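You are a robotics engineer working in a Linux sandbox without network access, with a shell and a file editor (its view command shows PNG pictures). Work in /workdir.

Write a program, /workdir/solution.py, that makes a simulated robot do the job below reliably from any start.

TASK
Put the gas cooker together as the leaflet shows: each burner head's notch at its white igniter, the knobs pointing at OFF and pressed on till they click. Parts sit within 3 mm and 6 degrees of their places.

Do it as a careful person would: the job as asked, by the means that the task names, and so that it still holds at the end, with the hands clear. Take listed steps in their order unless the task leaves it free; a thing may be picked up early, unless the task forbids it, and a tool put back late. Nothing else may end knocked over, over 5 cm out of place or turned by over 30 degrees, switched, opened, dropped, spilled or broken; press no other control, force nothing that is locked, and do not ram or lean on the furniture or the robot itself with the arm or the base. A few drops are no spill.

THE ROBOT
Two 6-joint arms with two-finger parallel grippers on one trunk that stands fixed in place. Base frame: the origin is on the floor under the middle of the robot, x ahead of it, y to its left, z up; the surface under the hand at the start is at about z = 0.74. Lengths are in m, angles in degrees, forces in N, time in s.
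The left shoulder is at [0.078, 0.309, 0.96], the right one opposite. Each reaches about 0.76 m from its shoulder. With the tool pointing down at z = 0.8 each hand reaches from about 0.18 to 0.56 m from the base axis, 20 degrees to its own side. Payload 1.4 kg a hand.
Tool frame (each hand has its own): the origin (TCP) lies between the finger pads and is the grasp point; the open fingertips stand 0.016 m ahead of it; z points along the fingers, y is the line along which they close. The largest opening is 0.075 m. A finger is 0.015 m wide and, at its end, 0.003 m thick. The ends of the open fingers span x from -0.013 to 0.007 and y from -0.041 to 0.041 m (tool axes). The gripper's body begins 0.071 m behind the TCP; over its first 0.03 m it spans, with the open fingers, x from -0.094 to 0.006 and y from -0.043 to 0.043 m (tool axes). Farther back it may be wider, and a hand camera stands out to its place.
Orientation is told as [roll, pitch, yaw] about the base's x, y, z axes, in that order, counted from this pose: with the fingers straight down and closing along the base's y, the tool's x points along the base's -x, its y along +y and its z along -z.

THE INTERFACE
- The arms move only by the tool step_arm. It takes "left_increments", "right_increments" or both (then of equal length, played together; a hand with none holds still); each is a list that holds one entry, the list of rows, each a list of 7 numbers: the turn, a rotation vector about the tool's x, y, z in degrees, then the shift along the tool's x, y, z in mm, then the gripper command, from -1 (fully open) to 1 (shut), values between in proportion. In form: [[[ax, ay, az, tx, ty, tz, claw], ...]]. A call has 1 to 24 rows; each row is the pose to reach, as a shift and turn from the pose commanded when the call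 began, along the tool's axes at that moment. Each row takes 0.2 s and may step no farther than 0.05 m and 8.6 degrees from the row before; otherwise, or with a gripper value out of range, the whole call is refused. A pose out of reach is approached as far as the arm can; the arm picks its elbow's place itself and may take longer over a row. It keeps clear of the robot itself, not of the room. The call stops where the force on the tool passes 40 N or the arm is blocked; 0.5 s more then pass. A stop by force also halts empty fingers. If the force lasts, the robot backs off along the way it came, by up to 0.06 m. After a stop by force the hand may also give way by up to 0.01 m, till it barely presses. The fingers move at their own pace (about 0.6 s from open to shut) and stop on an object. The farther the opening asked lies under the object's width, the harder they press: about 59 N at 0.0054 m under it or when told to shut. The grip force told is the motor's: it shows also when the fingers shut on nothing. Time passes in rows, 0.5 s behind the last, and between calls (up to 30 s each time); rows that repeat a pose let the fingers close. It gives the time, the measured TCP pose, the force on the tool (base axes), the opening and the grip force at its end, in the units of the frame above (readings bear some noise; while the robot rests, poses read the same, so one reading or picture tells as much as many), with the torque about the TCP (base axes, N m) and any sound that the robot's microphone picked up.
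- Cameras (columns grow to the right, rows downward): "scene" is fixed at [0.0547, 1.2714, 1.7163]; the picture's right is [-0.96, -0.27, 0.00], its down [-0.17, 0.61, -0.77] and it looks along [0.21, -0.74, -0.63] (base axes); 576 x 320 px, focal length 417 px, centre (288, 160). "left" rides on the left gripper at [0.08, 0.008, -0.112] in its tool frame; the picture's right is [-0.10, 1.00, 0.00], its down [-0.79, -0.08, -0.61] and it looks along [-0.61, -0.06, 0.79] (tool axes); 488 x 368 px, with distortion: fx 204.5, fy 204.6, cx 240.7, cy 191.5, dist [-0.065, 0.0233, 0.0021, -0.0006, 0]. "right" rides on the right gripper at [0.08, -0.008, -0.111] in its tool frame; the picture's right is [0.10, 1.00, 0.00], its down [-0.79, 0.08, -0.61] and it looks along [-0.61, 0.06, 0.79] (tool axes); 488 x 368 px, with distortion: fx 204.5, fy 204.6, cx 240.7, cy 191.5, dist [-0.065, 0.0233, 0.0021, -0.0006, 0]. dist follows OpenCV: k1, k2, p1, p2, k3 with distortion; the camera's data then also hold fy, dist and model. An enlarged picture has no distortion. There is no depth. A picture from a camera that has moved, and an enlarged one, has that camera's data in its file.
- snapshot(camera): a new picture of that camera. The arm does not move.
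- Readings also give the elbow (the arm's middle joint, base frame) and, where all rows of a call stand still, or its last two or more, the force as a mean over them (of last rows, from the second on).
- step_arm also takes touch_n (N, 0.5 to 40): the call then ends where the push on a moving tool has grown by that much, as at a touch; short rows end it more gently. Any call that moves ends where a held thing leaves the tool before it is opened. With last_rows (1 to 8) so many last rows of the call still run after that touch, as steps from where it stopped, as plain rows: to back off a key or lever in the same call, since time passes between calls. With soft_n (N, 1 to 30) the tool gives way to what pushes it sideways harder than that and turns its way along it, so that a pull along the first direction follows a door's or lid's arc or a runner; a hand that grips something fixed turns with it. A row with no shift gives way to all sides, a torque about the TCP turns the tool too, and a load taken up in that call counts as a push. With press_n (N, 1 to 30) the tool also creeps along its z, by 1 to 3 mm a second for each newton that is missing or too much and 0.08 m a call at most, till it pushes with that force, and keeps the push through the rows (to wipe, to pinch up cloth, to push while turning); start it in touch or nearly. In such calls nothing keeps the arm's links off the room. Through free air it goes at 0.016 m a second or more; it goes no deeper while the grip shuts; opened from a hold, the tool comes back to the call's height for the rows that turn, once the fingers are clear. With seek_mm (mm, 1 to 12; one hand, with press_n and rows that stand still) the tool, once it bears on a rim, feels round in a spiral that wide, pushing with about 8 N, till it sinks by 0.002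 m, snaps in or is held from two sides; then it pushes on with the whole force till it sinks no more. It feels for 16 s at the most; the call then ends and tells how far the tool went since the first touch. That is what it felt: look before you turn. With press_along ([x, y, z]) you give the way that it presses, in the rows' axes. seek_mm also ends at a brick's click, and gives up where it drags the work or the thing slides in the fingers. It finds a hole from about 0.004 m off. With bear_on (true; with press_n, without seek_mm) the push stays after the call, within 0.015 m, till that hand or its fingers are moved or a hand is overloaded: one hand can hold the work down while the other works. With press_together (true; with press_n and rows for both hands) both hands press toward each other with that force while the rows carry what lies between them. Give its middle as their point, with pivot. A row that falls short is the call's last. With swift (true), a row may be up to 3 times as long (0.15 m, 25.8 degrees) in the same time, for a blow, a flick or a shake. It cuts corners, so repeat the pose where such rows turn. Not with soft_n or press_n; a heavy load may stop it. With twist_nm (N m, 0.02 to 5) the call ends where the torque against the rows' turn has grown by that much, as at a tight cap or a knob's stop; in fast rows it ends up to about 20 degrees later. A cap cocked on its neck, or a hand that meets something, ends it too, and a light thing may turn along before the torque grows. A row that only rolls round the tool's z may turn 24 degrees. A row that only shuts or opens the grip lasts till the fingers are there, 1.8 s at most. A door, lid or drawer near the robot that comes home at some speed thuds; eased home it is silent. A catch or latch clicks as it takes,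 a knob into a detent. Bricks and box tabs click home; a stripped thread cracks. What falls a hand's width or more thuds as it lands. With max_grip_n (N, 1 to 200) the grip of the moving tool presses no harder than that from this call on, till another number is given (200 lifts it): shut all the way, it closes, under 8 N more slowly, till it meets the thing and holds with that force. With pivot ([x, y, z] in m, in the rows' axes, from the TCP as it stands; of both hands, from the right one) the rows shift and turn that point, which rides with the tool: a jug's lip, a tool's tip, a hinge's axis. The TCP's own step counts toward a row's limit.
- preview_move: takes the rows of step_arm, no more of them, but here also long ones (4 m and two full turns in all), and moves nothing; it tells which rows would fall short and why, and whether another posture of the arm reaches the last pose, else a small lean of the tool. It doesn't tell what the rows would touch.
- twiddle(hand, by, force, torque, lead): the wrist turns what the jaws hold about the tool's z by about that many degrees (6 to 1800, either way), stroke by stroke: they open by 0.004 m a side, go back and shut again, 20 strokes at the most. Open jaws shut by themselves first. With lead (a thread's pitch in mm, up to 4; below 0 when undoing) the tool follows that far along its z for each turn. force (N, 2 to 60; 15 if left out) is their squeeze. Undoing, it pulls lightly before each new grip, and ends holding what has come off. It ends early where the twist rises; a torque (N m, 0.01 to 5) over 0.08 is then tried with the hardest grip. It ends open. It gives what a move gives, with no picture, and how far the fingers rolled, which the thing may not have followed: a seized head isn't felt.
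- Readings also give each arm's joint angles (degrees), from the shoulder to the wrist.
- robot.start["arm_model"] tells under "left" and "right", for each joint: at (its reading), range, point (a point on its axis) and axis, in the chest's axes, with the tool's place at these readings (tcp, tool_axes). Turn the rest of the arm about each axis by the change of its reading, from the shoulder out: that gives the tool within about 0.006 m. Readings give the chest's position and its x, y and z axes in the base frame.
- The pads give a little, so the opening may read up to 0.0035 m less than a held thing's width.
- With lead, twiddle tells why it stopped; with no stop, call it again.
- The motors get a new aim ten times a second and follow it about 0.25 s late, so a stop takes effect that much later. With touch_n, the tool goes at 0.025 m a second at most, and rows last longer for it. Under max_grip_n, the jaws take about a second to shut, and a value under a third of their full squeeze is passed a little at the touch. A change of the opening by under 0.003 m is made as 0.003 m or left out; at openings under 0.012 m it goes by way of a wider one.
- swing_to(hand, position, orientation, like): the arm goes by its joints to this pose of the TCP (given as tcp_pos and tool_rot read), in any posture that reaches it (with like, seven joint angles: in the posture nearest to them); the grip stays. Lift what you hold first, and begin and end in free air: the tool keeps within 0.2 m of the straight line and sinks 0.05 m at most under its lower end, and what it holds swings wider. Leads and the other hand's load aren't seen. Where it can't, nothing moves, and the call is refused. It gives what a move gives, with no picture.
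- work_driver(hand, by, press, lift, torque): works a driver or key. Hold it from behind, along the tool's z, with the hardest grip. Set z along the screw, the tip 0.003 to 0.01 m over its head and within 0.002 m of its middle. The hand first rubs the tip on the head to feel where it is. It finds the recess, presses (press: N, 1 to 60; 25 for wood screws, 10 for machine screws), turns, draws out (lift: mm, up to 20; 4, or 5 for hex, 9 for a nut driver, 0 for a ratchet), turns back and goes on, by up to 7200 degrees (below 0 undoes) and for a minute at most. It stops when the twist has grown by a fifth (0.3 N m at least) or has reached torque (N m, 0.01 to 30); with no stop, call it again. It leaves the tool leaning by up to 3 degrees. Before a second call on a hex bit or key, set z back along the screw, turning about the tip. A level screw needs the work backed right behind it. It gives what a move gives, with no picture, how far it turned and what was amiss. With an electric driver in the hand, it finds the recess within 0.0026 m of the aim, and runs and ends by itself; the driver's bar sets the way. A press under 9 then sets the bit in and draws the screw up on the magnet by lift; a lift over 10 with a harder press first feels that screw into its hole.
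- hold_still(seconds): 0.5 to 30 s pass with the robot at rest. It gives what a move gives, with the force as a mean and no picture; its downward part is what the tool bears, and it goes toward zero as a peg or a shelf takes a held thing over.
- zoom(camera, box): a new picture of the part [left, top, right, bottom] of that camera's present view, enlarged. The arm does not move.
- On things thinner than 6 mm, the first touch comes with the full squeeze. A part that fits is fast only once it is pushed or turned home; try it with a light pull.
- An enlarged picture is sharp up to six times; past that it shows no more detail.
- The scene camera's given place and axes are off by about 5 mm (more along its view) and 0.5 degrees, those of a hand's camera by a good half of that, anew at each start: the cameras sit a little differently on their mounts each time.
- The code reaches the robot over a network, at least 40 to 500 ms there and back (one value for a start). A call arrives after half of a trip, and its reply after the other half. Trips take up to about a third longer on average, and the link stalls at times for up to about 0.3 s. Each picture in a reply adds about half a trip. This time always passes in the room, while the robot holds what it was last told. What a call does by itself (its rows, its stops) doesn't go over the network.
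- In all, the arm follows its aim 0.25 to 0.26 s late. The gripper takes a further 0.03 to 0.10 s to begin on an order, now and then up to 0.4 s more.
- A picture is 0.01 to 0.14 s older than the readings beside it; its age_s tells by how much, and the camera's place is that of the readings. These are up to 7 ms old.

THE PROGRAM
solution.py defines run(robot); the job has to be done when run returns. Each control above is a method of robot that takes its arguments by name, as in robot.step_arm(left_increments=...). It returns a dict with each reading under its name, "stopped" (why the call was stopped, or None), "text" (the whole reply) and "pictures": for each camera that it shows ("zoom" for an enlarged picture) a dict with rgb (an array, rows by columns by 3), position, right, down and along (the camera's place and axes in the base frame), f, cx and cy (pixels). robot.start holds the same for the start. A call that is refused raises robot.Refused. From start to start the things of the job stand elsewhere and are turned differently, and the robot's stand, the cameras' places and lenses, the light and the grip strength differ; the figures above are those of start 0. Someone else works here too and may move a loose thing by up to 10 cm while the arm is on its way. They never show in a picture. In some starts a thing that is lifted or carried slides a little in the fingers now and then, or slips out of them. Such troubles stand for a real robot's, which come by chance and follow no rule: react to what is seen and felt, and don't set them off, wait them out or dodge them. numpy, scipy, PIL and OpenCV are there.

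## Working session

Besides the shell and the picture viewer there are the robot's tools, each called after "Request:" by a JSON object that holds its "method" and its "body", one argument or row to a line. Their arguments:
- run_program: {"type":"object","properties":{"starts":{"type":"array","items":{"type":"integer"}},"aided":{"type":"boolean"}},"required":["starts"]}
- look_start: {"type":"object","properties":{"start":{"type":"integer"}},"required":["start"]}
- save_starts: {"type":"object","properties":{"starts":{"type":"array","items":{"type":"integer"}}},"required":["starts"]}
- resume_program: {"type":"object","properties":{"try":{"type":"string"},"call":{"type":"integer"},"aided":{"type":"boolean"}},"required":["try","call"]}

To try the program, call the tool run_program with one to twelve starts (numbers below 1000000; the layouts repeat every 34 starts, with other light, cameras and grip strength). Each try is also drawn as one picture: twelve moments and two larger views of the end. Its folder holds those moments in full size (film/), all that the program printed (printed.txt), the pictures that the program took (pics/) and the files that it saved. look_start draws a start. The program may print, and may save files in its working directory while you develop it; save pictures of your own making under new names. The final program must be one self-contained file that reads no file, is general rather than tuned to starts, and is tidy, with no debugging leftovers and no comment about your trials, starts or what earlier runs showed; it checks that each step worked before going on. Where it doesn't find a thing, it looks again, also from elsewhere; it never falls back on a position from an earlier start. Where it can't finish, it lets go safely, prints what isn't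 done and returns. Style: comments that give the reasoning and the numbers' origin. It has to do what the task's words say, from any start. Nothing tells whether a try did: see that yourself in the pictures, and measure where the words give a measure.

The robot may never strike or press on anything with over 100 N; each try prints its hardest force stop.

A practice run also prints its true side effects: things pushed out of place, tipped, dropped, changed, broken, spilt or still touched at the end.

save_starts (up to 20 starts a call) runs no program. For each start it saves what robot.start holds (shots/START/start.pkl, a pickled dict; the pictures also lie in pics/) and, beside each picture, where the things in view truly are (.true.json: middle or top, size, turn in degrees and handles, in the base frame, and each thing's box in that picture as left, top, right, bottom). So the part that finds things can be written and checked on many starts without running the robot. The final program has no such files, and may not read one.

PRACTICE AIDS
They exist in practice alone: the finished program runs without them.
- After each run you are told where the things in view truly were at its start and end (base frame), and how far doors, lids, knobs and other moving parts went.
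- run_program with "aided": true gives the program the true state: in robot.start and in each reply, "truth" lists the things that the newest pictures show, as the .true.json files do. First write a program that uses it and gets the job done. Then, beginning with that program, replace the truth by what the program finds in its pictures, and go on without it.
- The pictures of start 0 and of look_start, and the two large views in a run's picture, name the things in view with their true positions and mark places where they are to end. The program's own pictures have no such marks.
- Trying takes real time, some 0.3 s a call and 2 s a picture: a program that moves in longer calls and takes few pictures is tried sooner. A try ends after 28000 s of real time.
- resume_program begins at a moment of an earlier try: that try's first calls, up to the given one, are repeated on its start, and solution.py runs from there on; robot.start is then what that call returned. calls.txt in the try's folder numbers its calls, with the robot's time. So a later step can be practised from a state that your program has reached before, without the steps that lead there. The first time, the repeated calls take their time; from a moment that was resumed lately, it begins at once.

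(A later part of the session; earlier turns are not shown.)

```bash
cd /workdir && cat src/b_shapes.py src/c_vision.py
```

```text
# ---------------------------------------------------------------- shapes

class Shape:
    """Edges that show in a picture, and solids that hide edges and stand in the hand's way."""

    def __init__(self):
        self.arcs, self.lines, self.sides, self.fillets, self.tubes, self.hulls = [], [], [], [], [], []

    def arc(self, radius, z, centre=(0, 0), gap=0.0, weight=1.0, under=False):
        """A level circle, left open for `gap` to each side of its -y; one `under` a thing shows only from below."""
        self.arcs.append((np.array([*centre, z]) * MM, radius * MM, gap, weight, under))

    def path(self, *points, weight=1.0, key=0):
        """Straight edges; `key` is 1 for those that tell how the thing is turned."""
        points = np.array(points, float) * MM
        self.lines += [(a, b, weight, key) for a, b in zip(points, points[1:])]

    def tube(self, radius, low, high, centre=(0, 0), bore=0.0, weight=1.0):
        """An upright cylinder; with a weight, its two side outlines count as edges."""
        self.tubes.append(np.array([*centre, bore, radius, low, high]) * MM)
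        if weight:
            self.sides.append((np.array(centre) * MM, radius * MM, low * MM, high * MM, weight))

    def solid(self, corners):
        planes = ConvexHull(np.array(corners, float) * MM).equations
        self.hulls.append(np.unique(planes.round(7), axis=0))

    def box(self, low, high, yaw=0.0):
        self.solid([turn_z(yaw) @ (x, y, z) for x in (low[0], high[0])
                    for y in (low[1], high[1]) for z in (low[2], high[2])])

    def handle(self, half_x, half_y, low, high, radius):
        """A bar with rounded edges.  It tells the turn only but for a half, so its key is 0.5."""
        x, y, z = half_x - radius, half_y - radius, high - radius
        corners = np.array([(x, y, z), (-x, y, z), (-x, -y, z), (x, -y, z)])
        for a, b in zip(corners, np.roll(corners, 1, 0)):
            self.fillets += [(a * MM, b * MM, radius * MM, np.sign(a + b)),
                             (a * MM, np.r_[a[:2], low + radius] * MM, radius * MM, np.sign(a) * (1, 1, 0))]
        rims = [c + radius * np.sign(c) * axis for c in corners for axis in np.eye(3)]
        self.solid(rims + [(*rim[:2], low) for rim in rims])

    def sample(self, eye, step):
        """Rows of point (3), direction (3), weight and key, `step` apart along all edges."""
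        def spread(length):
            n = max(1, round(length / step))
            return (np.arange(n) + 0.5) / n

        rows = [np.zeros((0, 8))]
        for centre, radius, gap, weight, under in self.arcs:
            if under and eye[2] > centre[2]:
                continue
            span = 2 * (math.pi - gap)
            a = gap - math.pi / 2 + span * spread(radius * span)
            c, s, o = np.cos(a), np.sin(a), 0 * a
            rows.append(np.column_stack([centre + radius * np.column_stack([c, s, o]), -s, c, o, o + weight, o]))
        lines = list(self.lines)
        for centre, radius, low, high, weight in self.sides:
            dx, dy = eye[:2] - centre
            if math.hypot(dx, dy) > 1.1 * radius:
                for side in (-1, 1):
                    a = math.atan2(dy, dx) + side * math.acos(radius / math.hypot(dx, dy))
                    foot = np.array([centre[0] + radius * math.cos(a), centre[1] + radius * math.sin(a), low])
                    lines.append((foot, foot + (high - low) * UP, weight, 0))
        for a, b, radius, outward in self.fillets:      # a rounded edge shows where the line of sight grazes it
            side = np.cross(b - a, eye - a)
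            side *= radius / np.linalg.norm(side)
            lines += [(a + s, b + s, 1.0, 0.5) for s in (side, -side) if (s * outward >= 0).all()]
        for a, b, weight, key in lines:
            length = np.linalg.norm(b - a)
            t = spread(length)[:, None]
            rows.append(np.hstack([a + t * (b - a), 0 * t + [*(b - a) / length, weight, key]]))
        return np.vstack(rows)

    def hides(self, points, eye, grow):
        """Which points lie behind the solids, grown by `grow`, as seen from the eye."""
        ray = eye - points
        hidden = np.zeros(len(points), bool)
        rise = np.where(np.abs(ray[:, 2]) < 1e-9, 1e-9, ray[:, 2])
        run = (ray[:, :2] ** 2).sum(1) + 1e-12
        for x, y, bore, radius, low, high in self.tubes:
            a, b = (low - grow - points[:, 2]) / rise, (high + grow - points[:, 2]) / rise
            enter, leave = np.maximum(np.minimum(a, b), 0), np.minimum(np.maximum(a, b), 1)
            start = points[:, :2] - (x, y)
            nearest = np.clip(-(start * ray[:, :2]).sum(1) / run, enter, leave)
            r = np.linalg.norm(start + np.array([nearest, enter, leave])[..., None] * ray[:, :2], axis=2)
            hidden |= (leave > enter) & (r[0] < radius + grow) & (r[1:].max(0) > (bore - grow if bore else -1))
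        for planes in self.hulls:
            rate = ray @ planes[:, :3].T
            rate[np.abs(rate) < 1e-12] = 1e-12
            t = (grow - points @ planes[:, :3].T - planes[:, 3]) / rate
            hidden |= np.where(rate < 0, t, 0).max(1, initial=0) < np.where(rate > 0, t, 1).min(1, initial=1)
        return hidden

    def gaps(self, points):
        """A lower bound of each point's distance from the solids."""
        gap = np.full(len(points), 1.0)
        for x, y, bore, radius, low, high in self.tubes:
            r = np.hypot(points[:, 0] - x, points[:, 1] - y)
            across = np.maximum(r - radius, bore - r) if bore else r - radius
            gap = np.minimum(gap, np.maximum(across, np.maximum(points[:, 2] - high, low - points[:, 2])))
        for planes in self.hulls:
            gap = np.minimum(gap, (points @ planes[:, :3].T + planes[:, 3]).max(1))
        return gap


# All sizes below were measured in enlarged pictures of the things themselves.
# The cooker's frame: middle of the top sheet, +y from the knobs to the burners (toward OFF).
LARGE, SMALL = (-102.0, 39.5), (102.0, 39.5)            # the burners' axes
SPINDLES = (-46.0, -86.5), (46.0, -86.5)
HALF_X, HALF_Y = 196.2, 124.7


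def cooker_shape():
    s = Shape()
    x, y = HALF_X, HALF_Y
    s.path((-x, -y, 0), (x, -y, 0), (x, y, 0), (-x, y, 0), (-x, -y, 0), weight=0.4)
    s.box((-x, -y, -62), (x, y, 0))
    s.box((x, 62, -30), (x + 31, 78, -14))              # the gas pipe
    for centre, cup, igniter in ((LARGE, 20, 28), (SMALL, 16, 22)):
        mouth = cup - 3.6
        for radius, z, weight in ((34, 0, 0.5), (34, 4, 1), (32, 6, 1), (cup, 6, 0.5), (cup, 20, 1),
                                  (mouth, 20, 1), (mouth - 1.5, 18.5, 1)):
            s.arc(radius, z, centre, weight=weight)
        s.tube(34, 0, 4, centre)
        s.tube(32, 0, 6, centre, weight=0)
        s.tube(cup, 6, 20, centre, bore=mouth)
        s.tube(mouth, 0, 18.5, centre, bore=mouth - 1.5, weight=0)
        s.tube(2.25, 6, 28, (centre[0], centre[1] - igniter))
        s.tube(1.0, 28, 33, (centre[0], centre[1] - igniter), weight=0)
    for x, y in SPINDLES:
        for radius, z in ((11, 0), (11, 3), (1.8, 14.5)):
            s.arc(radius, z, (x, y))
        s.tube(11, 0, 3, (x, y), weight=0)
        s.tube(2.8, 3, 12.5, (x, y))
        s.path((x, y + 22, 0), (x + 4.45, y + 33, 0), (x - 4.45, y + 33, 0), (x, y + 22, 0))
    return s


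def tray_shape():
    s = Shape()
    for radius, z, weight in ((68, 14, 1), (63.4, 14, 1), (54.5, 3, 1), (34.6, 3, 1), (34.6, 0, 0.5)):
        s.arc(radius, z, weight=weight)
    s.tube(54.5, 0, 3, bore=34.6, weight=0)
    for bore, radius, low, high in ((57, 59.5, 3, 6), (60.2, 62.5, 7, 10), (63.4, 66.5, 11.5, 14)):
        s.tube(radius, low, high, bore=bore, weight=0)  # the sloping wall, in steps
    return s


def head_shape(radius, mouth, notch, spigot):
    """The notch is at -y."""
    s = Shape()
    gap = math.asin(notch / radius)
    rim, back = -radius * math.cos(gap), 4.4 - radius
    s.arc(radius, 26, gap=gap)
    s.arc(radius, 13, gap=gap, weight=0.5)
    s.arc(mouth, 26)
    s.arc(mouth - 1.2, 24.8)
    s.arc(mouth - 1.2, 19, weight=0.5)
    for z in (13, 26):
        s.path((-notch, rim, z), (-notch, back, z), (notch, back, z), (notch, rim, z), weight=2, key=1)
    s.tube(radius, 13, 26, bore=mouth)
    s.tube(mouth, 13, 24.8, bore=mouth - 1.2, weight=0)
    s.tube(mouth, 13, 19, weight=0)
    s.tube(spigot, 1.6, 13, weight=0.5)
    s.arc(spigot, 1.6, weight=0.5)
    s.arc(spigot - 1.6, 0, weight=2, under=True)
    s.arc(radius - 0.9, 12, gap=gap, under=True)
    return s


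def ring_shape():
    s = Shape()
    for radius, z, weight in ((29, 15, 1), (29, 6, 0.5), (13.1, 15, 1), (11.9, 13.8, 1), (11.9, 0, 0.3)):
        s.arc(radius, z, weight=weight)
    s.tube(29, 6, 15, bore=13.1)
    s.tube(17.3, 0, 13.8, bore=11.9, weight=0)
    return s


def cap_shape(radius):
    s = Shape()
    s.arc(radius, 11)
    s.arc(radius, 5)
    s.tube(radius, 5, 11)
    s.tube(radius * 0.5, 0, 13, weight=0)
    return s


def support_shape():
    """The four arms lie along x and y."""
    s = Shape()
    for radius in (73, 69.6):
        s.arc(radius, 0)
        s.arc(radius, 12)
    s.tube(73, 0, 12, bore=69.6, weight=0)
    profile = (78, 0), (78, 59), (37.4, 59), (37.4, 50.5), (71.6, 50.5), (71.6, 12)
    for yaw in np.arange(4) * 90 * DEG:
        s.box((71.6, -1.55, 0), (78, 1.55, 59), yaw)
        s.box((37.4, -1.55, 50.5), (78, 1.55, 59), yaw)
        for y in (-1.55, 1.55):
            s.path(*[turn_z(yaw) @ (x, y, z) for x, z in profile], key=1)
    return s


def knob_shape():
    """The white line is at +y."""
    s = Shape()
    s.arc(16.88, 8.94)
    s.arc(17.87, 0)
    s.tube(16.88, 0, 8.94, weight=0)
    s.handle(5.65, 16.5, 8.94, 20.7, 2.35)
    s.path(*[(x, y, 21.05) for x, y in ((-1.06, 3.9), (-1.06, 16.45), (1.06, 16.45), (1.06, 3.9), (-1.06, 3.9))],
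           weight=2, key=1)
    return s


# A finger in the tool's frame: x, z and how thick it is there.  The first row is the corner of
# its tip on the camera's side, which is the lowest point of a hand that leans.
FINGER = np.array([(6.5, 16, 3.1), (-6, 16, 3.1), (-26, -11.5, 7.8), (7, -11.5, 7.8),
                   (8.3, -54, 24.4), (-58, -54, 24.4), (-92, -71, 30), (8.3, -71, 30)])
TIP = np.array([FINGER[0, 0], 0, FINGER[0, 1]]) * MM


def finger_edges(width):
    """The outlines of the fingers that their own camera sees."""
    s = Shape()
    half = width / MM / 2
    for side in (-1, 1):
        for chain in (((6.6, 3.1, 15.8), (7, 7.8, -11.5), (8.3, 24.4, -54)),
                      ((6.5, 0.2, 16), (-6, 0, 15.3), (-38.4, 0.7, -28.5))):
            s.path(*[(x, side * (half + y), z) for x, y, z in chain])
    return s


def hand_shape(width):
    """What of the hand hides things from its own camera."""
    s = Shape()
    half = width / MM / 2
    for side in (-1, 1):
        for rows in (FINGER[:4], FINGER[2:6], FINGER[4:]):
            s.solid([(x, side * (half + y), z) for x, z, thick in rows for y in (0, thick)])
    s.box((-95, -70, -110), (8, 70, -68))
    return s


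def hand_points(width):
    """Points all over the fingers, the gripper's body and the camera, to keep clear of things."""
    rim = [a + t * (b - a) for a, b in zip(FINGER[[1, 1, 0, 2, 3, 5, 4]], FINGER[[0, 2, 3, 5, 4, 6, 7]])
           for t in np.linspace(0, 1, 5)]
    points = [(x, side * (width / MM / 2 + y), z) for x, z, thick in rim for y in (0, thick) for side in (-1, 1)]
    points += [(x, y, z) for x in (-94, -44, 6) for y in (-43, 0, 43) for z in (-71, -101)]
    points += [turn_z(a) @ (r, 0, z) - (44, 0, 0) for r, z in ((43, -120), (43, -140), (31, -170), (31, -205))
               for a in np.arange(8) * 45 * DEG]
    points += [(x, y, z) for x, z in ((91, -105), (103, -123), (84, -141), (69, -122)) for y in (-23, 0, 23)]
    points += [(x, 0, -118) for x in (20, 35, 50)]
    return np.array(points) * MM


# ---------------------------------------------------------------- fitting shapes to pictures

def read_image(image, where):
    where = where.astype(np.float32)
    return cv2.remap(image, where[..., 0], where[..., 1], cv2.INTER_LINEAR, borderMode=cv2.BORDER_REPLICATE)


class View:
    """One picture.  Poses given to it are in its camera's frame."""

    def __init__(self, picture):
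        self.image = cv2.GaussianBlur(picture["rgb"].astype(np.float32), (0, 0), 0.8)
        self.size = np.array(self.image.shape[1::-1])
        self.focal = np.array([picture["f"], picture.get("fy", picture["f"])], np.float32)
        self.dist = picture.get("dist")
        # An enlarged picture counts from the corner of its first pixel, a plain one from the middle.
        self.centre = np.array([picture["cx"], picture["cy"]], np.float32) - (0.5 if self.dist is None else 0)
        left, _, right = np.linalg.svd(np.c_[picture["right"], picture["down"], picture["along"]])
        self.told = pose(left @ right, picture["position"])
        grain = self.image - cv2.GaussianBlur(self.image, (0, 0), 1.5)
        self.noise = max(0.25, 1.5 * float(np.median(np.abs(grain[::2, ::2]))))
        self.fresh = np.ones(self.image.shape[:2], np.float32)  # 0 where an edge is accounted for
        self.ridges, self.maps = None, {}

    def project(self, points):
        depth = np.maximum(points[..., 2], 1e-3)
        x, y = points[..., 0] / depth, points[..., 1] / depth
        if self.dist is not None:
            k1, k2, p1, p2, _ = self.dist
            r2 = x * x + y * y
            k = 1 + r2 * (k1 + k2 * r2)
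            x, y = x * k + 2 * p1 * x * y + p2 * (r2 + 2 * x * x), y * k + p1 * (r2 + 2 * y * y) + 2 * p2 * x * y
        return np.stack([x, y], -1) * self.focal + self.centre

    def inside(self, pixels, margin=3):
        return np.all((pixels > margin) & (pixels < self.size - 1 - margin), axis=-1)

    def across(self, rows, T):
        """For edge rows at pose T: camera points, pixels, picture normals, and foreshortening."""
        points = carried(T, rows[:, :3])
        pixels = self.project(points)
        along = self.project(points + 1e-4 * rows[:, 3:6] @ T[:3, :3].T) - pixels
        length = np.linalg.norm(along, axis=1) + 1e-12
        normals = np.column_stack([-along[:, 1], along[:, 0]]) / length[:, None]
        return points, pixels, normals, length * 1e4 * points[:, 2] / self.focal[0]

    def outline(self, members, T, blockers=(), spacing=4):
        """The edge rows of a group of (shape, pose in the group) that should show, the group at T.

        Blockers are (shape, pose, margin); the margin covers the doubt about where they are."""
        groups = []
        for shape, place in members:
            eye = inverse(T @ place)[:3, 3]
            rows = shape.sample(eye, spacing * np.linalg.norm(eye) / self.focal[0])
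            rows[:, :3], rows[:, 3:6] = carried(place, rows[:, :3]), rows[:, 3:6] @ place[:3, :3].T
            groups.append(rows)
        rows = np.vstack(groups)
        points, pixels, _, shown = self.across(rows, T)
        rows[:, 6] *= np.minimum(shown, 1)
        keep = (shown > 0.2) & self.inside(pixels) & (points[:, 2] > 0.02)
        rows, points = rows[keep], points[keep]
        for shape, place, margin in [(s, T @ p, -0.2 * MM) for s, p in members] + list(blockers):
            back = inverse(place)
            keep = ~shape.hides(carried(back, points), back[:3, 3], margin)
            rows, points = rows[keep], points[keep]
        return rows

    def edges(self, pixels, normals, reach):
        """The offset and strength (0 to 1) of the likeliest edge along each normal.

        Only sharp steps that run along the expected edge count, which leaves out shadows and grain."""
        half = math.ceil(reach) + 4
        steps = np.arange(-half, half + 1.0)
        line = pixels[:, None] + steps[None, :, None] * normals[:, None]
        along = np.column_stack([normals[:, 1], -normals[:, 0]])[:, None]
        a, b, c = (read_image(self.image, line + o * along) for o in (-1.5, 0, 1.5))
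        mean = (a + b + c) / 3
        slope = np.sqrt(((mean[:, 2:] - mean[:, :-2]) ** 2).mean(2)) / 2
        askew = np.sqrt(((a - c) ** 2).mean(2))[:, 4:-4] / 3
        peak, before, after = slope[:, 3:-3], slope[:, 2:-4], slope[:, 4:-2]
        ridge = peak - np.minimum.reduce([slope[:, :-6], slope[:, 1:-5], slope[:, 5:-1], slope[:, 6:]])
        good = (peak >= before) & (peak > after) & (ridge > 1.5 * self.noise) & (askew < 0.6 * peak)
        strength = good * ridge / (np.abs(ridge) + 5 * self.noise) * read_image(self.fresh, line[:, 4:-4])
        offset = steps[4:-4] + np.clip(0.5 * (before - after) / np.minimum(before - 2 * peak + after, -1e-6), -0.5, 0.5)
        best = np.arange(len(pixels)), np.argmax(strength * np.exp(-2 * (offset / reach) ** 2), 1)
        return offset[best], strength[best]

    def strike(self, members, T):
        """Let the edges that lie within a millimetre of a known group's outline count no more."""
        points, pixels, normals, _ = self.across(self.outline(members, T, spacing=1.5), T)
        offset, strength = self.edges(pixels, normals, max(2, MM * self.focal[0] / points[:, 2].mean()))
        for x, y in (pixels + offset[:, None] * normals)[strength > 0.1]:
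            cv2.circle(self.fresh, (round(x), round(y)), 2, 0, -1)
        self.ridges, self.maps = None, {}

    def edge_maps(self, slack):
        """For 12 directions, how well an edge within `slack` pixels agrees, less the clutter there."""
        if self.ridges is None:
            gx, gy = (cv2.Sobel(self.image, cv2.CV_32F, *order) / 8 for order in ((1, 0), (0, 1)))
            a, b = (gx * gx - gy * gy).mean(2), (2 * gx * gy).mean(2)
            angle = 0.5 * np.arctan2(cv2.GaussianBlur(b, (0, 0), 1), cv2.GaussianBlur(a, (0, 0), 1))
            slope = np.hypot(a, b) ** 0.5
            pixels = np.stack(np.meshgrid(*map(np.arange, self.size)), -1).astype(np.float32)
            normals = np.stack([np.cos(angle), np.sin(angle)], -1)
            beside = [read_image(slope, pixels + o * normals) for o in (-1, 1, -2, 2, -3, 3)]
            ridge = slope - np.minimum.reduce(beside[2:])
            good = (slope >= beside[0]) & (slope >= beside[1]) & (ridge > 2 * self.noise)
            strength = good * ridge / (np.abs(ridge) + 8 * self.noise) * self.fresh
            self.ridges = [strength * np.maximum(np.cos(2 * angle - k * math.pi / 6), 0) ** 4 for k in range(12)]
        if slack not in self.maps:
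            disc = cv2.getStructuringElement(cv2.MORPH_ELLIPSE, (2 * round(0.7 * slack) + 1,) * 2)
            maps = np.array([cv2.GaussianBlur(cv2.dilate(r, disc), (0, 0), 0.45 * slack) for r in self.ridges])
            maps -= 0.7 * maps.mean(0)
            maps[:, [0, -1]] = maps[:, :, [0, -1]] = 0
            self.maps[slack] = maps
        return self.maps[slack]

    def scores(self, rows, T, shifts, slack):
        """How well the edge rows agree with the picture, at T moved by each shift of its own frame."""
        if len(rows) < 4:
            return np.zeros(len(shifts))
        points, _, normals, _ = self.across(rows, T)
        direction = np.round(np.arctan2(normals[:, 1], normals[:, 0]) * 12 / math.pi).astype(int) % 12
        maps, result = self.edge_maps(slack), []
        for part in np.array_split(shifts @ T[:3, :3].T, 1 + len(shifts) * len(rows) // 100000):
            pixels = self.project(points.astype(np.float32) + part[:, None].astype(np.float32))
            pixels = np.clip(np.rint(pixels), 0, self.size - 1).astype(int)
            result.append(maps[direction, pixels[..., 1], pixels[..., 0]] @ rows[:, 6] / rows[:, 6].sum())
        return np.concatenate(result)

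    def equations(self, rows, T, reach):
        """How the pose moves each edge point across its edge, how far it should, and with what weight."""
        points, pixels, normals, _ = self.across(rows, T)
        offset, strength = self.edges(pixels, normals, reach)
        rate = np.column_stack([((self.project(points + 1e-5 * axis) - pixels) * normals).sum(1) * 1e5
                                for axis in T[:3, :3].T])
        return np.hstack([rate, np.cross(rows[:, :3], rate)]), offset, strength, rows[:, 6]


class Sighting:
    """A fitted pose with its covariance.

    quality, keyed: the shares of the outline, and of its key edges, that lie on edges of the picture;
    length, key_length: how much of each is in sight."""

    def __init__(self, place, covariance=None, quality=0.0, keyed=0.0, length=0.0, key_length=0.0):
        self.place, self.covariance, self.quality, self.keyed = place, covariance, quality, keyed
        self.length, self.key_length = length, key_length

    @property
    def key_missed(self):
        """The key edges should show, but do not."""
        return self.key_length > 6 and self.keyed < 0.3


def fit(views, members, start, prior, doubt, blockers=(), reaches=(8, 6, 4, 3, 2, 2)):
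    """Pull a group's outline onto the edges of pictures taken from one spot.

    `doubt` holds the standard deviations of `prior` along and about the group's own axes."""
    T, stiffness = start, np.diag(np.asarray(doubt, float) ** -2)
    for i, reach in enumerate(reaches):
        if i % 3 == 0:
            outlines = [view.outline(members, T, blockers) for view in views]
        if sum(map(len, outlines)) < 12:
            return Sighting(T)
        found = [view.equations(rows, T, reach) for view, rows in zip(views, outlines) if len(rows)]
        rate, offset, strength, weight = (np.concatenate(column) for column in zip(*found))
        step, home = np.zeros(6), between(T, prior)
        for power in (1, 2, 2, 2):                      # points far from their edge count less and less
            miss = (offset - rate @ step) / max(0.5, reach / 4)
            w = weight * strength / (1 + miss ** 2) ** power / max(1, reach / 2) ** 2
            normal = rate.T @ (rate * w[:, None]) + stiffness
            step = np.linalg.solve(normal, rate.T @ (w * offset) + stiffness @ home)
        T = T @ from_vector(step)
    on_edge = np.minimum(2 * strength, 1) * np.exp(-0.5 * ((offset - rate @ step) / 0.8) ** 2)
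    key = weight * (np.vstack(outlines)[:, 7] == 1)
    return Sighting(T, np.linalg.inv(normal), weight @ on_edge / weight.sum(), key @ on_edge / (key.sum() + 3),
                    weight.sum(), key.sum())


def search(views, members, prior, doubt, blockers=(), reach=0.008, yaws=(0.0,), tries=2):
    """Scan the first view for the group within `reach` of the prior, then fit the best matches."""
    view = views[0]
    pixel = np.linalg.norm(prior[:3, 3]) / view.focal[0]
    slack = int(np.clip(reach / pixel / 10, 3, 8))
    shifts = grid(reach, slack * pixel)
    if abs(view.told[2, :3] @ prior[:3, 2]) < 0.9:      # what lies on its side is still sought on the level
        shifts = shifts @ view.told[:3, :3] @ prior[:3, :3]
    starts = []
    for yaw in yaws:
        T = prior @ flat(0, 0, 0, yaw)
        scores = view.scores(view.outline(members, T, blockers, 8), T, shifts, slack)
        for _ in range(tries):
            best = np.argmax(scores)
            starts.append((scores[best], T @ pose(position=shifts[best])))
            scores[np.linalg.norm(shifts - shifts[best], axis=1) < 2.5 * slack * pixel] = -1
    starts.sort(key=lambda start: -start[0])
    reaches = (2 * slack, 1.6 * slack, 1.3 * slack, 8, 6, 4, 3, 2, 2)
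    best = Sighting(prior)
    for _, T in starts[:tries]:
        seen = fit(views, members, T, T, doubt, blockers, sorted(reaches, reverse=True))
        best = max(best, seen, key=lambda s: s.quality)
        if best.quality > 0.7:
            break
    return best


def find_turn(view, shape, T, period):
    """The pose turned about its own axis to where the key edges agree best with the picture."""
    eye = inverse(T)[:3, 3]
    rows = shape.sample(eye, 4 * np.linalg.norm(eye) / view.focal[0])
    rows = rows[rows[:, 7] > 0]
    poses = [T @ flat(0, 0, 0, yaw) for yaw in np.arange(-period / 2, period / 2, 2 * DEG)]
    return max(poses, key=lambda P: view.scores(rows, P, np.zeros((1, 3)), 4)[0])


def locate(view, kind, prior, doubt, blockers, reach, turn_known=True, tries=13):
    """Find a part within `reach` of the prior, and how it is turned.

    A poor match is tried anew from other heights and tilts."""
    best = Sighting(prior)
    nudges = [np.zeros(6)] + [k * s * doubt[i] * np.eye(6)[i] for k in (1.5, 3) for i in (2, 3, 4) for s in (1, -1)]
    for nudge in nudges[:tries]:
        seen = search([view], kind.members, prior @ from_vector(nudge), doubt, blockers, reach)
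        if kind.folds and not (turn_known and seen.keyed > 0.5):
            T = find_turn(view, kind.shape, seen.place, 2 * math.pi / kind.folds)
            turned = fit([view], kind.members, T, T, doubt, blockers)
            if turned.keyed > (max(seen.keyed + 0.15, 0.3) if turn_known else seen.keyed):
                seen = turned
        best = max(best, seen, key=lambda s: s.quality)
        if best.quality > 0.6:
            break
    return best
```

```bash
cd /workdir && cat src/e_kinds.py src/f_world.py
```

```text
# ---------------------------------------------------------------- the parts

HEADINGS = 36                                           # grasps are tried every 10 degrees
ANY = range(HEADINGS)
TURNS = [flat(0, 0, 0, step * 2 * math.pi / HEADINGS) for step in ANY]
OFF_NOTCH = [k for k in ANY if 4 <= k % 18 <= 14]       # no finger within 40 degrees of a head's notch
ARMS = range(0, HEADINGS, HEADINGS // 4)                # along the arms of a pan support


class Grasp:
    """The tool's pose in the part's frame, and the way the fingers come off it.

    back: that way, in the part's frame; None for straight up in the room;
    span, opening: the fingers' width on the part and on the way to it;
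    steps: the headings at which it can be used;
    swing: how the part moves, in its own frame, as the fingers shut on it."""

    def __init__(self, place, back, cost, span, opening, steps=ANY, swing=np.eye(4)):
        self.place, self.back, self.cost, self.steps, self.swing = place, back, cost, steps, swing
        self.span, self.opening = span, opening

    def turned(self, step):
        Z = TURNS[step]
        return Grasp(Z @ self.place, Z[:3, :3] @ self.back, self.cost, self.span, self.opening,
                     swing=Z @ self.swing @ Z.T)

    def tool(self, part_place, off=0.0):
        return shifted(part_place @ self.place, off * (UP if self.back is None else part_place[:3, :3] @ self.back))


def pinch(lean):
    """The tool's pose with upright pads whose deepest point is at the origin."""
    R = hand_down(0, lean * DEG)
    pad = R @ (0.25 + 4.5 * np.clip(lean / 30, -1, 1), 0, 16)       # a little inside the fingertip's lower corner
    lowest = min((R @ (x, 0, z))[2] for x, z, _ in FINGER[:2])
    return pose(R, np.array([-pad[0], 0, -lowest]) * MM)


def side_grasps(depth, span, opening, steps=ANY, along=0, cost=0.0, leans=(-25, -12, 0, 12, 24, 34, 42, 48)):
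    """The pads upright, the fingertips reaching down to `depth` (mm over the part's foot).

    Leaning about the closing line leaves the part level; leaning out adds to the arm's reach, and
    leaning in keeps the camera off the robot's platform."""
    return [Grasp(shifted(pinch(lean), np.array([along, 0, depth]) * MM), UP, cost + 0.3 * (lean / 30) ** 2,
                  span * MM, opening * MM, steps) for lean in leans]


def wall_grasps(slope=41.5, radius=60.3, depth=7):
    """The tray's wall between the pads, the fingers sloping as it does."""
    grasps = []
    sloped = hand_down(0, slope * DEG)
    for roll in (-90, 90):
        for lean in (-12, 0, 12):
            R = sloped @ turn_z(roll * DEG) @ turn_y(-lean * DEG)
            tip = np.array([-radius, 0, depth + abs(lean) / 12]) * MM
            grasps.append(Grasp(pose(R, tip - R @ (0, 0, TIP[2])), -sloped[:, 2], abs(lean) / 60, 4 * MM, 13 * MM))
    return grasps


def post_grasps():
    """For a pan support at the end of the reach: its nearest post, also askew, so that it swings round."""
    grasps = []
    for skew in (0, -13, 13, -26, 26, -37, 37):
        for g in side_grasps(45, 3, 22, ARMS, -68, 0.3 + abs(skew) / 20, (44, 50, 55, 60)):
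            g.swing = flat(-73 * MM, 0, 0, skew * DEG) @ flat(73 * MM, 0, 0)
            grasps.append(g)
    return grasps


class Kind:
    """What holds for all parts of one sort; lengths are given in mm.

    weight: in N, by how far the joints yield to it;
    folds: how many turns about its axis look alike, 0 for a round part;
    seated: the height of its foot over the top sheet when it is home, `yaw` its turn there;
    entry, hover: how far above that it begins to go on, and is clear of everything at its seat;
    rim: how high over its foot the fingers can span it, however it lies; 0 where it is too wide."""

    def __init__(self, name, shape, radius, height, weight, folds, seated, entry, hover, grasps,
                 rim=0, yaw=0, slack=1.4):
        self.name, self.shape, self.weight, self.folds, self.grasps = name, shape, weight, folds, grasps
        self.yaw = yaw * DEG
        self.radius, self.height, self.seated, self.entry, self.hover, self.rim, self.slack = (
            v * MM for v in (radius, height, seated, entry, hover, rim, slack))
        self.members = [(shape, np.eye(4))]
        self.turns = range(0, HEADINGS, HEADINGS // folds if folds else 1)
        ring = [turn_z(a) @ (self.radius, 0, 0) for a in np.arange(0, 360, 20) * DEG]
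        self.points = np.array([p * k + z * UP for p in ring for k, z in ((1, 0), (0.5, 0), (1, self.height))])

    def way_off(self, grasp):
        """How far back from the grasp the fingertips are 6 mm over the part's top."""
        if grasp.back is None:
            return self.radius + 12 * MM
        return (self.height + 6 * MM - carried(grasp.place, TIP)[2]) / grasp.back[2]

    def lying(self, R):
        """The part's pose when it lies over the origin, turned by R."""
        return pose(R, -np.r_[R[:2, 2] * self.height / 2, (self.points @ R[2]).min()])

    def attitudes(self):
        """How it may lie after a fall, in steps that an outline's fit can bridge; the wide parts only lean."""
        step, most = (22.5 * DEG, math.pi) if self.rim else (10 * DEG, 50 * DEG)
        return [self.lying(turn_z(a) @ turn_y(tilt)) for tilt in np.arange(0, most + step / 2, step)
                for a in np.arange(0, 2 * math.pi, 2 * math.pi / max(1, round(2 * math.pi * math.sin(tilt) / step)))]


TRAY = Kind("tray", tray_shape(), 68, 14, 1.0, 0, 0, 6, 45, wall_grasps())
LARGE_HEAD = Kind("large head", head_shape(29, 19.15, 5.27, 14.4), 29, 26, 1.7, 1, 7.7, 12.5, 38,
                  side_grasps(13, 57, 72, OFF_NOTCH), rim=19.5)
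SMALL_HEAD = Kind("small head", head_shape(23, 14.15, 4.2, 10.4), 23, 26, 0.85, 1, 7.7, 12.5, 38,
                  side_grasps(13, 45, 60, OFF_NOTCH), rim=19.5)
RING = Kind("flame ring", ring_shape(), 29, 15, 1.8, 0, 27.7, 6, 30, side_grasps(6, 57, 72), rim=10.5)
LARGE_CAP = Kind("large cap", cap_shape(29.5), 29.5, 14, 1.3, 0, 37.6, 5, 30, side_grasps(4, 57.5, 72), rim=8)
SMALL_CAP = Kind("small cap", cap_shape(23.5), 23.5, 14, 0.75, 0, 28.5, 5, 30, side_grasps(4, 45.5, 60), rim=8)
SUPPORT = Kind("pan support", support_shape(), 78, 59, 1.85, 4, 0, 14, 60,
               side_grasps(45, 3, 22, ARMS, -54) + side_grasps(45, 3, 22, ARMS, 54) + post_grasps(), yaw=45)
KNOB = Kind("knob", knob_shape(), 18, 21, 0.2, 1, 3.5, 11, 35,
            side_grasps(10.5, 11, 25, (9, 27)) + side_grasps(3, 33.5, 48, cost=0.5), rim=4.5, slack=0.9)

# The leaflet's steps in their order; within a step the order is free.
STEPS = ([(TRAY, LARGE), (TRAY, SMALL)], [(LARGE_HEAD, LARGE), (SMALL_HEAD, SMALL)], [(RING, LARGE)],
         [(LARGE_CAP, LARGE), (SMALL_CAP, SMALL)], [(SUPPORT, LARGE), (SUPPORT, SMALL)],
         [(KNOB, SPINDLES[0]), (KNOB, SPINDLES[1])])
WANTED = [kind for step in STEPS for kind, _ in step]
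KINDS = list(dict.fromkeys(WANTED))


class Part:
    def __init__(self, kind, place):
        self.kind = kind
        self.place = place                              # in the room, while it lies loose
        self.home = self.seat = None                    # in the cooker's frame, once it is on: as meant, as seen
        self.held = None                                # in the tool's frame, while it is carried
        self.grasp = None


# ---------------------------------------------------------------- what is where

COOKER = cooker_shape()
CORNERS = [(x * HALF_X * MM, y * HALF_Y * MM, 0) for x in (-1, 1) for y in (-1, 1)]


def fixed_shapes():
    """The table, and the robot's platform, mast and shoulders with the margin that the arms keep from them."""
    table, body = Shape(), Shape()
    table.box((-500, -1500, 0), (1500, 1500, TABLE / MM))
    body.box((-200, -444, 798), (163, 444, 868))
    body.box((-200, -80, 868), (60, 80, 1600))
    for y in (-300, 300):
        body.box((0, y - 50, 868), (130, y + 50, 1010))
    return table, body


TABLE_TOP, BODY = fixed_shapes()
LEAFLET = Shape()                                       # room left for the leaflet that leans behind the cooker
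LEAFLET.solid([(x, y, z) for y in (-290, 290) for x, z in ((160, -62), (450, -62), (290, 220), (450, 220))])


class World:
    """The things, and a Kalman filter for both arms' errors and the cooker's x, y and yaw."""

    def __init__(self, robot):
        self.state = np.zeros(21)
        arm_doubt = [*np.array([1, 2, 2.5, 3, 1, 1.5]) * DEG, 3 * MM, 3 * MM, 3 * MM]
        self.covariance = np.diag(np.array(2 * arm_doubt + [0, 0, 0]) ** 2)
        self.arms = Arm(robot, "left", self.state[:9]), Arm(robot, "right", self.state[9:18])
        self.cooker_known = False
        self.parts, self.last_seen = [], None
        self.shaken = False                             # whether something may have hit the parts that are on
        self.ground = None                              # lines round the part of the table that is known to be there
        self.sides, self.walls = [0.0, 0.0], None
        for arm in self.arms:
            self.widen([arm.foot, *carried(arm.tool, hand_points(OPEN))])

    def widen(self, points):
        """A wall may stand beside the table: the hands go at most 9 cm beyond what is known to be there."""
        y = np.array(points)[:, 1]
        self.sides = [min(self.sides[0], y.min() - 0.09), max(self.sides[1], y.max() + 0.09)]
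        self.walls = Shape()
        for side, far in zip(self.sides, (-3000, 3000)):
            self.walls.box((-3000, side / MM, 0), (3000, far, 3000))

    @property
    def cooker(self):
        return flat(self.state[18], self.state[19], HOB, self.state[20])

    def put_cooker(self, T):
        """Start the cooker's place anew."""
        self.state[18:] = *T[:2, 3], yaw_of(T)
        self.covariance[18:], self.covariance[:, 18:] = 0, 0
        self.covariance[18:, 18:] = np.diag([0.1, 0.1, 0.3]) ** 2
        self.cooker_known = True
        self.widen(carried(T, CORNERS))

    def other(self, arm):
        return self.arms[arm is self.arms[0]]

    def parking(self, arm):
        """The tool's pose high up at the arm's own side, out of the other arm's way."""
        y = np.clip(math.copysign(0.4, arm.foot[1]), self.sides[0] + 0.1, self.sides[1] - 0.1)
        azimuth = math.asin((y - arm.foot[1]) / 0.25)
        return pose(hand_down(azimuth), (arm.foot[0] + 0.25 * math.cos(azimuth), y, HIGH_UP))

    def nearest_arm(self, point):
        return min(self.arms, key=lambda arm: np.linalg.norm(point - arm.foot))

    def over_cooker(self, points, margin=0.0):
        return (np.abs(carried(inverse(self.cooker), points)[..., :2]) - margin < (HALF_X * MM, HALF_Y * MM)).all(-1)

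    def loose(self):
        return [p for p in self.parts if p.seat is None and p.held is None]

    def where(self, part):
        return part.place if part.seat is None else self.cooker @ part.seat

    def lose(self, part):
        """Forget a part that is not where it was; it has to be looked for anew."""
        self.parts.remove(part)
        self.last_seen = part.place[:3, 3]
        self.shaken |= self.over_cooker(self.last_seen, part.kind.radius)

    def note_ground(self):
        """Wherever things stand, and between them, there is table."""
        points = np.vstack([carried(self.cooker, CORNERS)] + [carried(p.place, p.kind.points) for p in self.parts])
        self.ground = ConvexHull(points[:, :2]).equations
        self.widen(points)

    def assembly(self, but=None):
        """The cooker with the parts that are on it."""
        return [(COOKER, np.eye(4))] + [(p.kind.shape, p.seat) for p in self.parts if p.seat is not None and p is not but]

    def things(self, but=()):
        found = [(p.kind.shape, self.where(p)) for p in self.parts if p.held is None and p not in but]
        return found + [(COOKER, self.cooker)] * self.cooker_known

    def obstacles(self, but=()):
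        found = self.things(but) + [(BODY, np.eye(4)), (self.walls, np.eye(4))]
        if self.cooker_known:
            found.append((LEAFLET, pose(position=self.cooker[:3, 3])))
        return [(shape, inverse(T)) for shape, T in found]

    def blockers(self, arm, things=()):
        """What may hide edges from this hand's camera."""
        back, tool = inverse(arm.eye), inverse(arm.mount)
        found = [(hand_shape(arm.width), tool, 1.5 * MM)] + [(shape, back @ T, 2 * MM) for shape, T in things]
        found.append((BODY, back, 0.0))
        if arm.load:
            found.append((arm.load.kind.shape, tool @ arm.load.held, 1.5 * MM))
        return found

    def learn(self, arm, seen, level=None):
        """Correct the arm's errors by a sighting of the cooker, or of a part that lies at `level`."""
        covariance = 4 * seen.covariance                # neighbouring edge points err alike
        if level is not None:
            covariance += np.diag([0.05, 0.05, 0, 0, 0, 0.5]) ** 2

        def miss():
            return between(arm.eye, (self.cooker if level is None else level) @ inverse(seen.place))

        residual, rate = miss(), np.zeros((6, len(self.state)))
        for i in range(len(self.state)):
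            self.state[i] += 1e-5
            rate[:, i] = (residual - miss()) * 1e5
            self.state[i] -= 1e-5
        R, p = seen.place[:3, :3], seen.place[:3, 3]
        spread = np.block([[R, np.cross(p, R.T).T], [0 * R, R]])
        # The joints' sag, which the filter leaves out, amounts to about 1 mm and 0.35 degrees.
        noise = spread @ covariance @ spread.T + np.diag([MM] * 3 + [0.35 * DEG] * 3) ** 2
        total = rate @ self.covariance @ rate.T + noise
        if residual @ np.linalg.solve(total, residual) > 50:
            return False
        gain = self.covariance @ rate.T @ np.linalg.inv(total)
        self.state += gain @ residual
        self.covariance -= gain @ rate @ self.covariance
        return True

    def doubt(self, arm):
        """How far the camera's direction may still be off."""
        first = 9 * self.arms.index(arm)
        pitch = self.covariance[first + 1:first + 4, first + 1:first + 4].sum()
        return math.sqrt(pitch + self.covariance[first + 4, first + 4] + (0.5 * DEG) ** 2)


def clearance(points, obstacles):
    """The least distance of each set of points (the last two axes) from the obstacles."""
    every = points.reshape(-1, 3)
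    gaps = np.full(len(every), 1.0)
    for shape, back in obstacles:
        gaps = np.minimum(gaps, shape.gaps(carried(back, every)))
    return gaps.reshape(points.shape[:-1]).min(-1)
```

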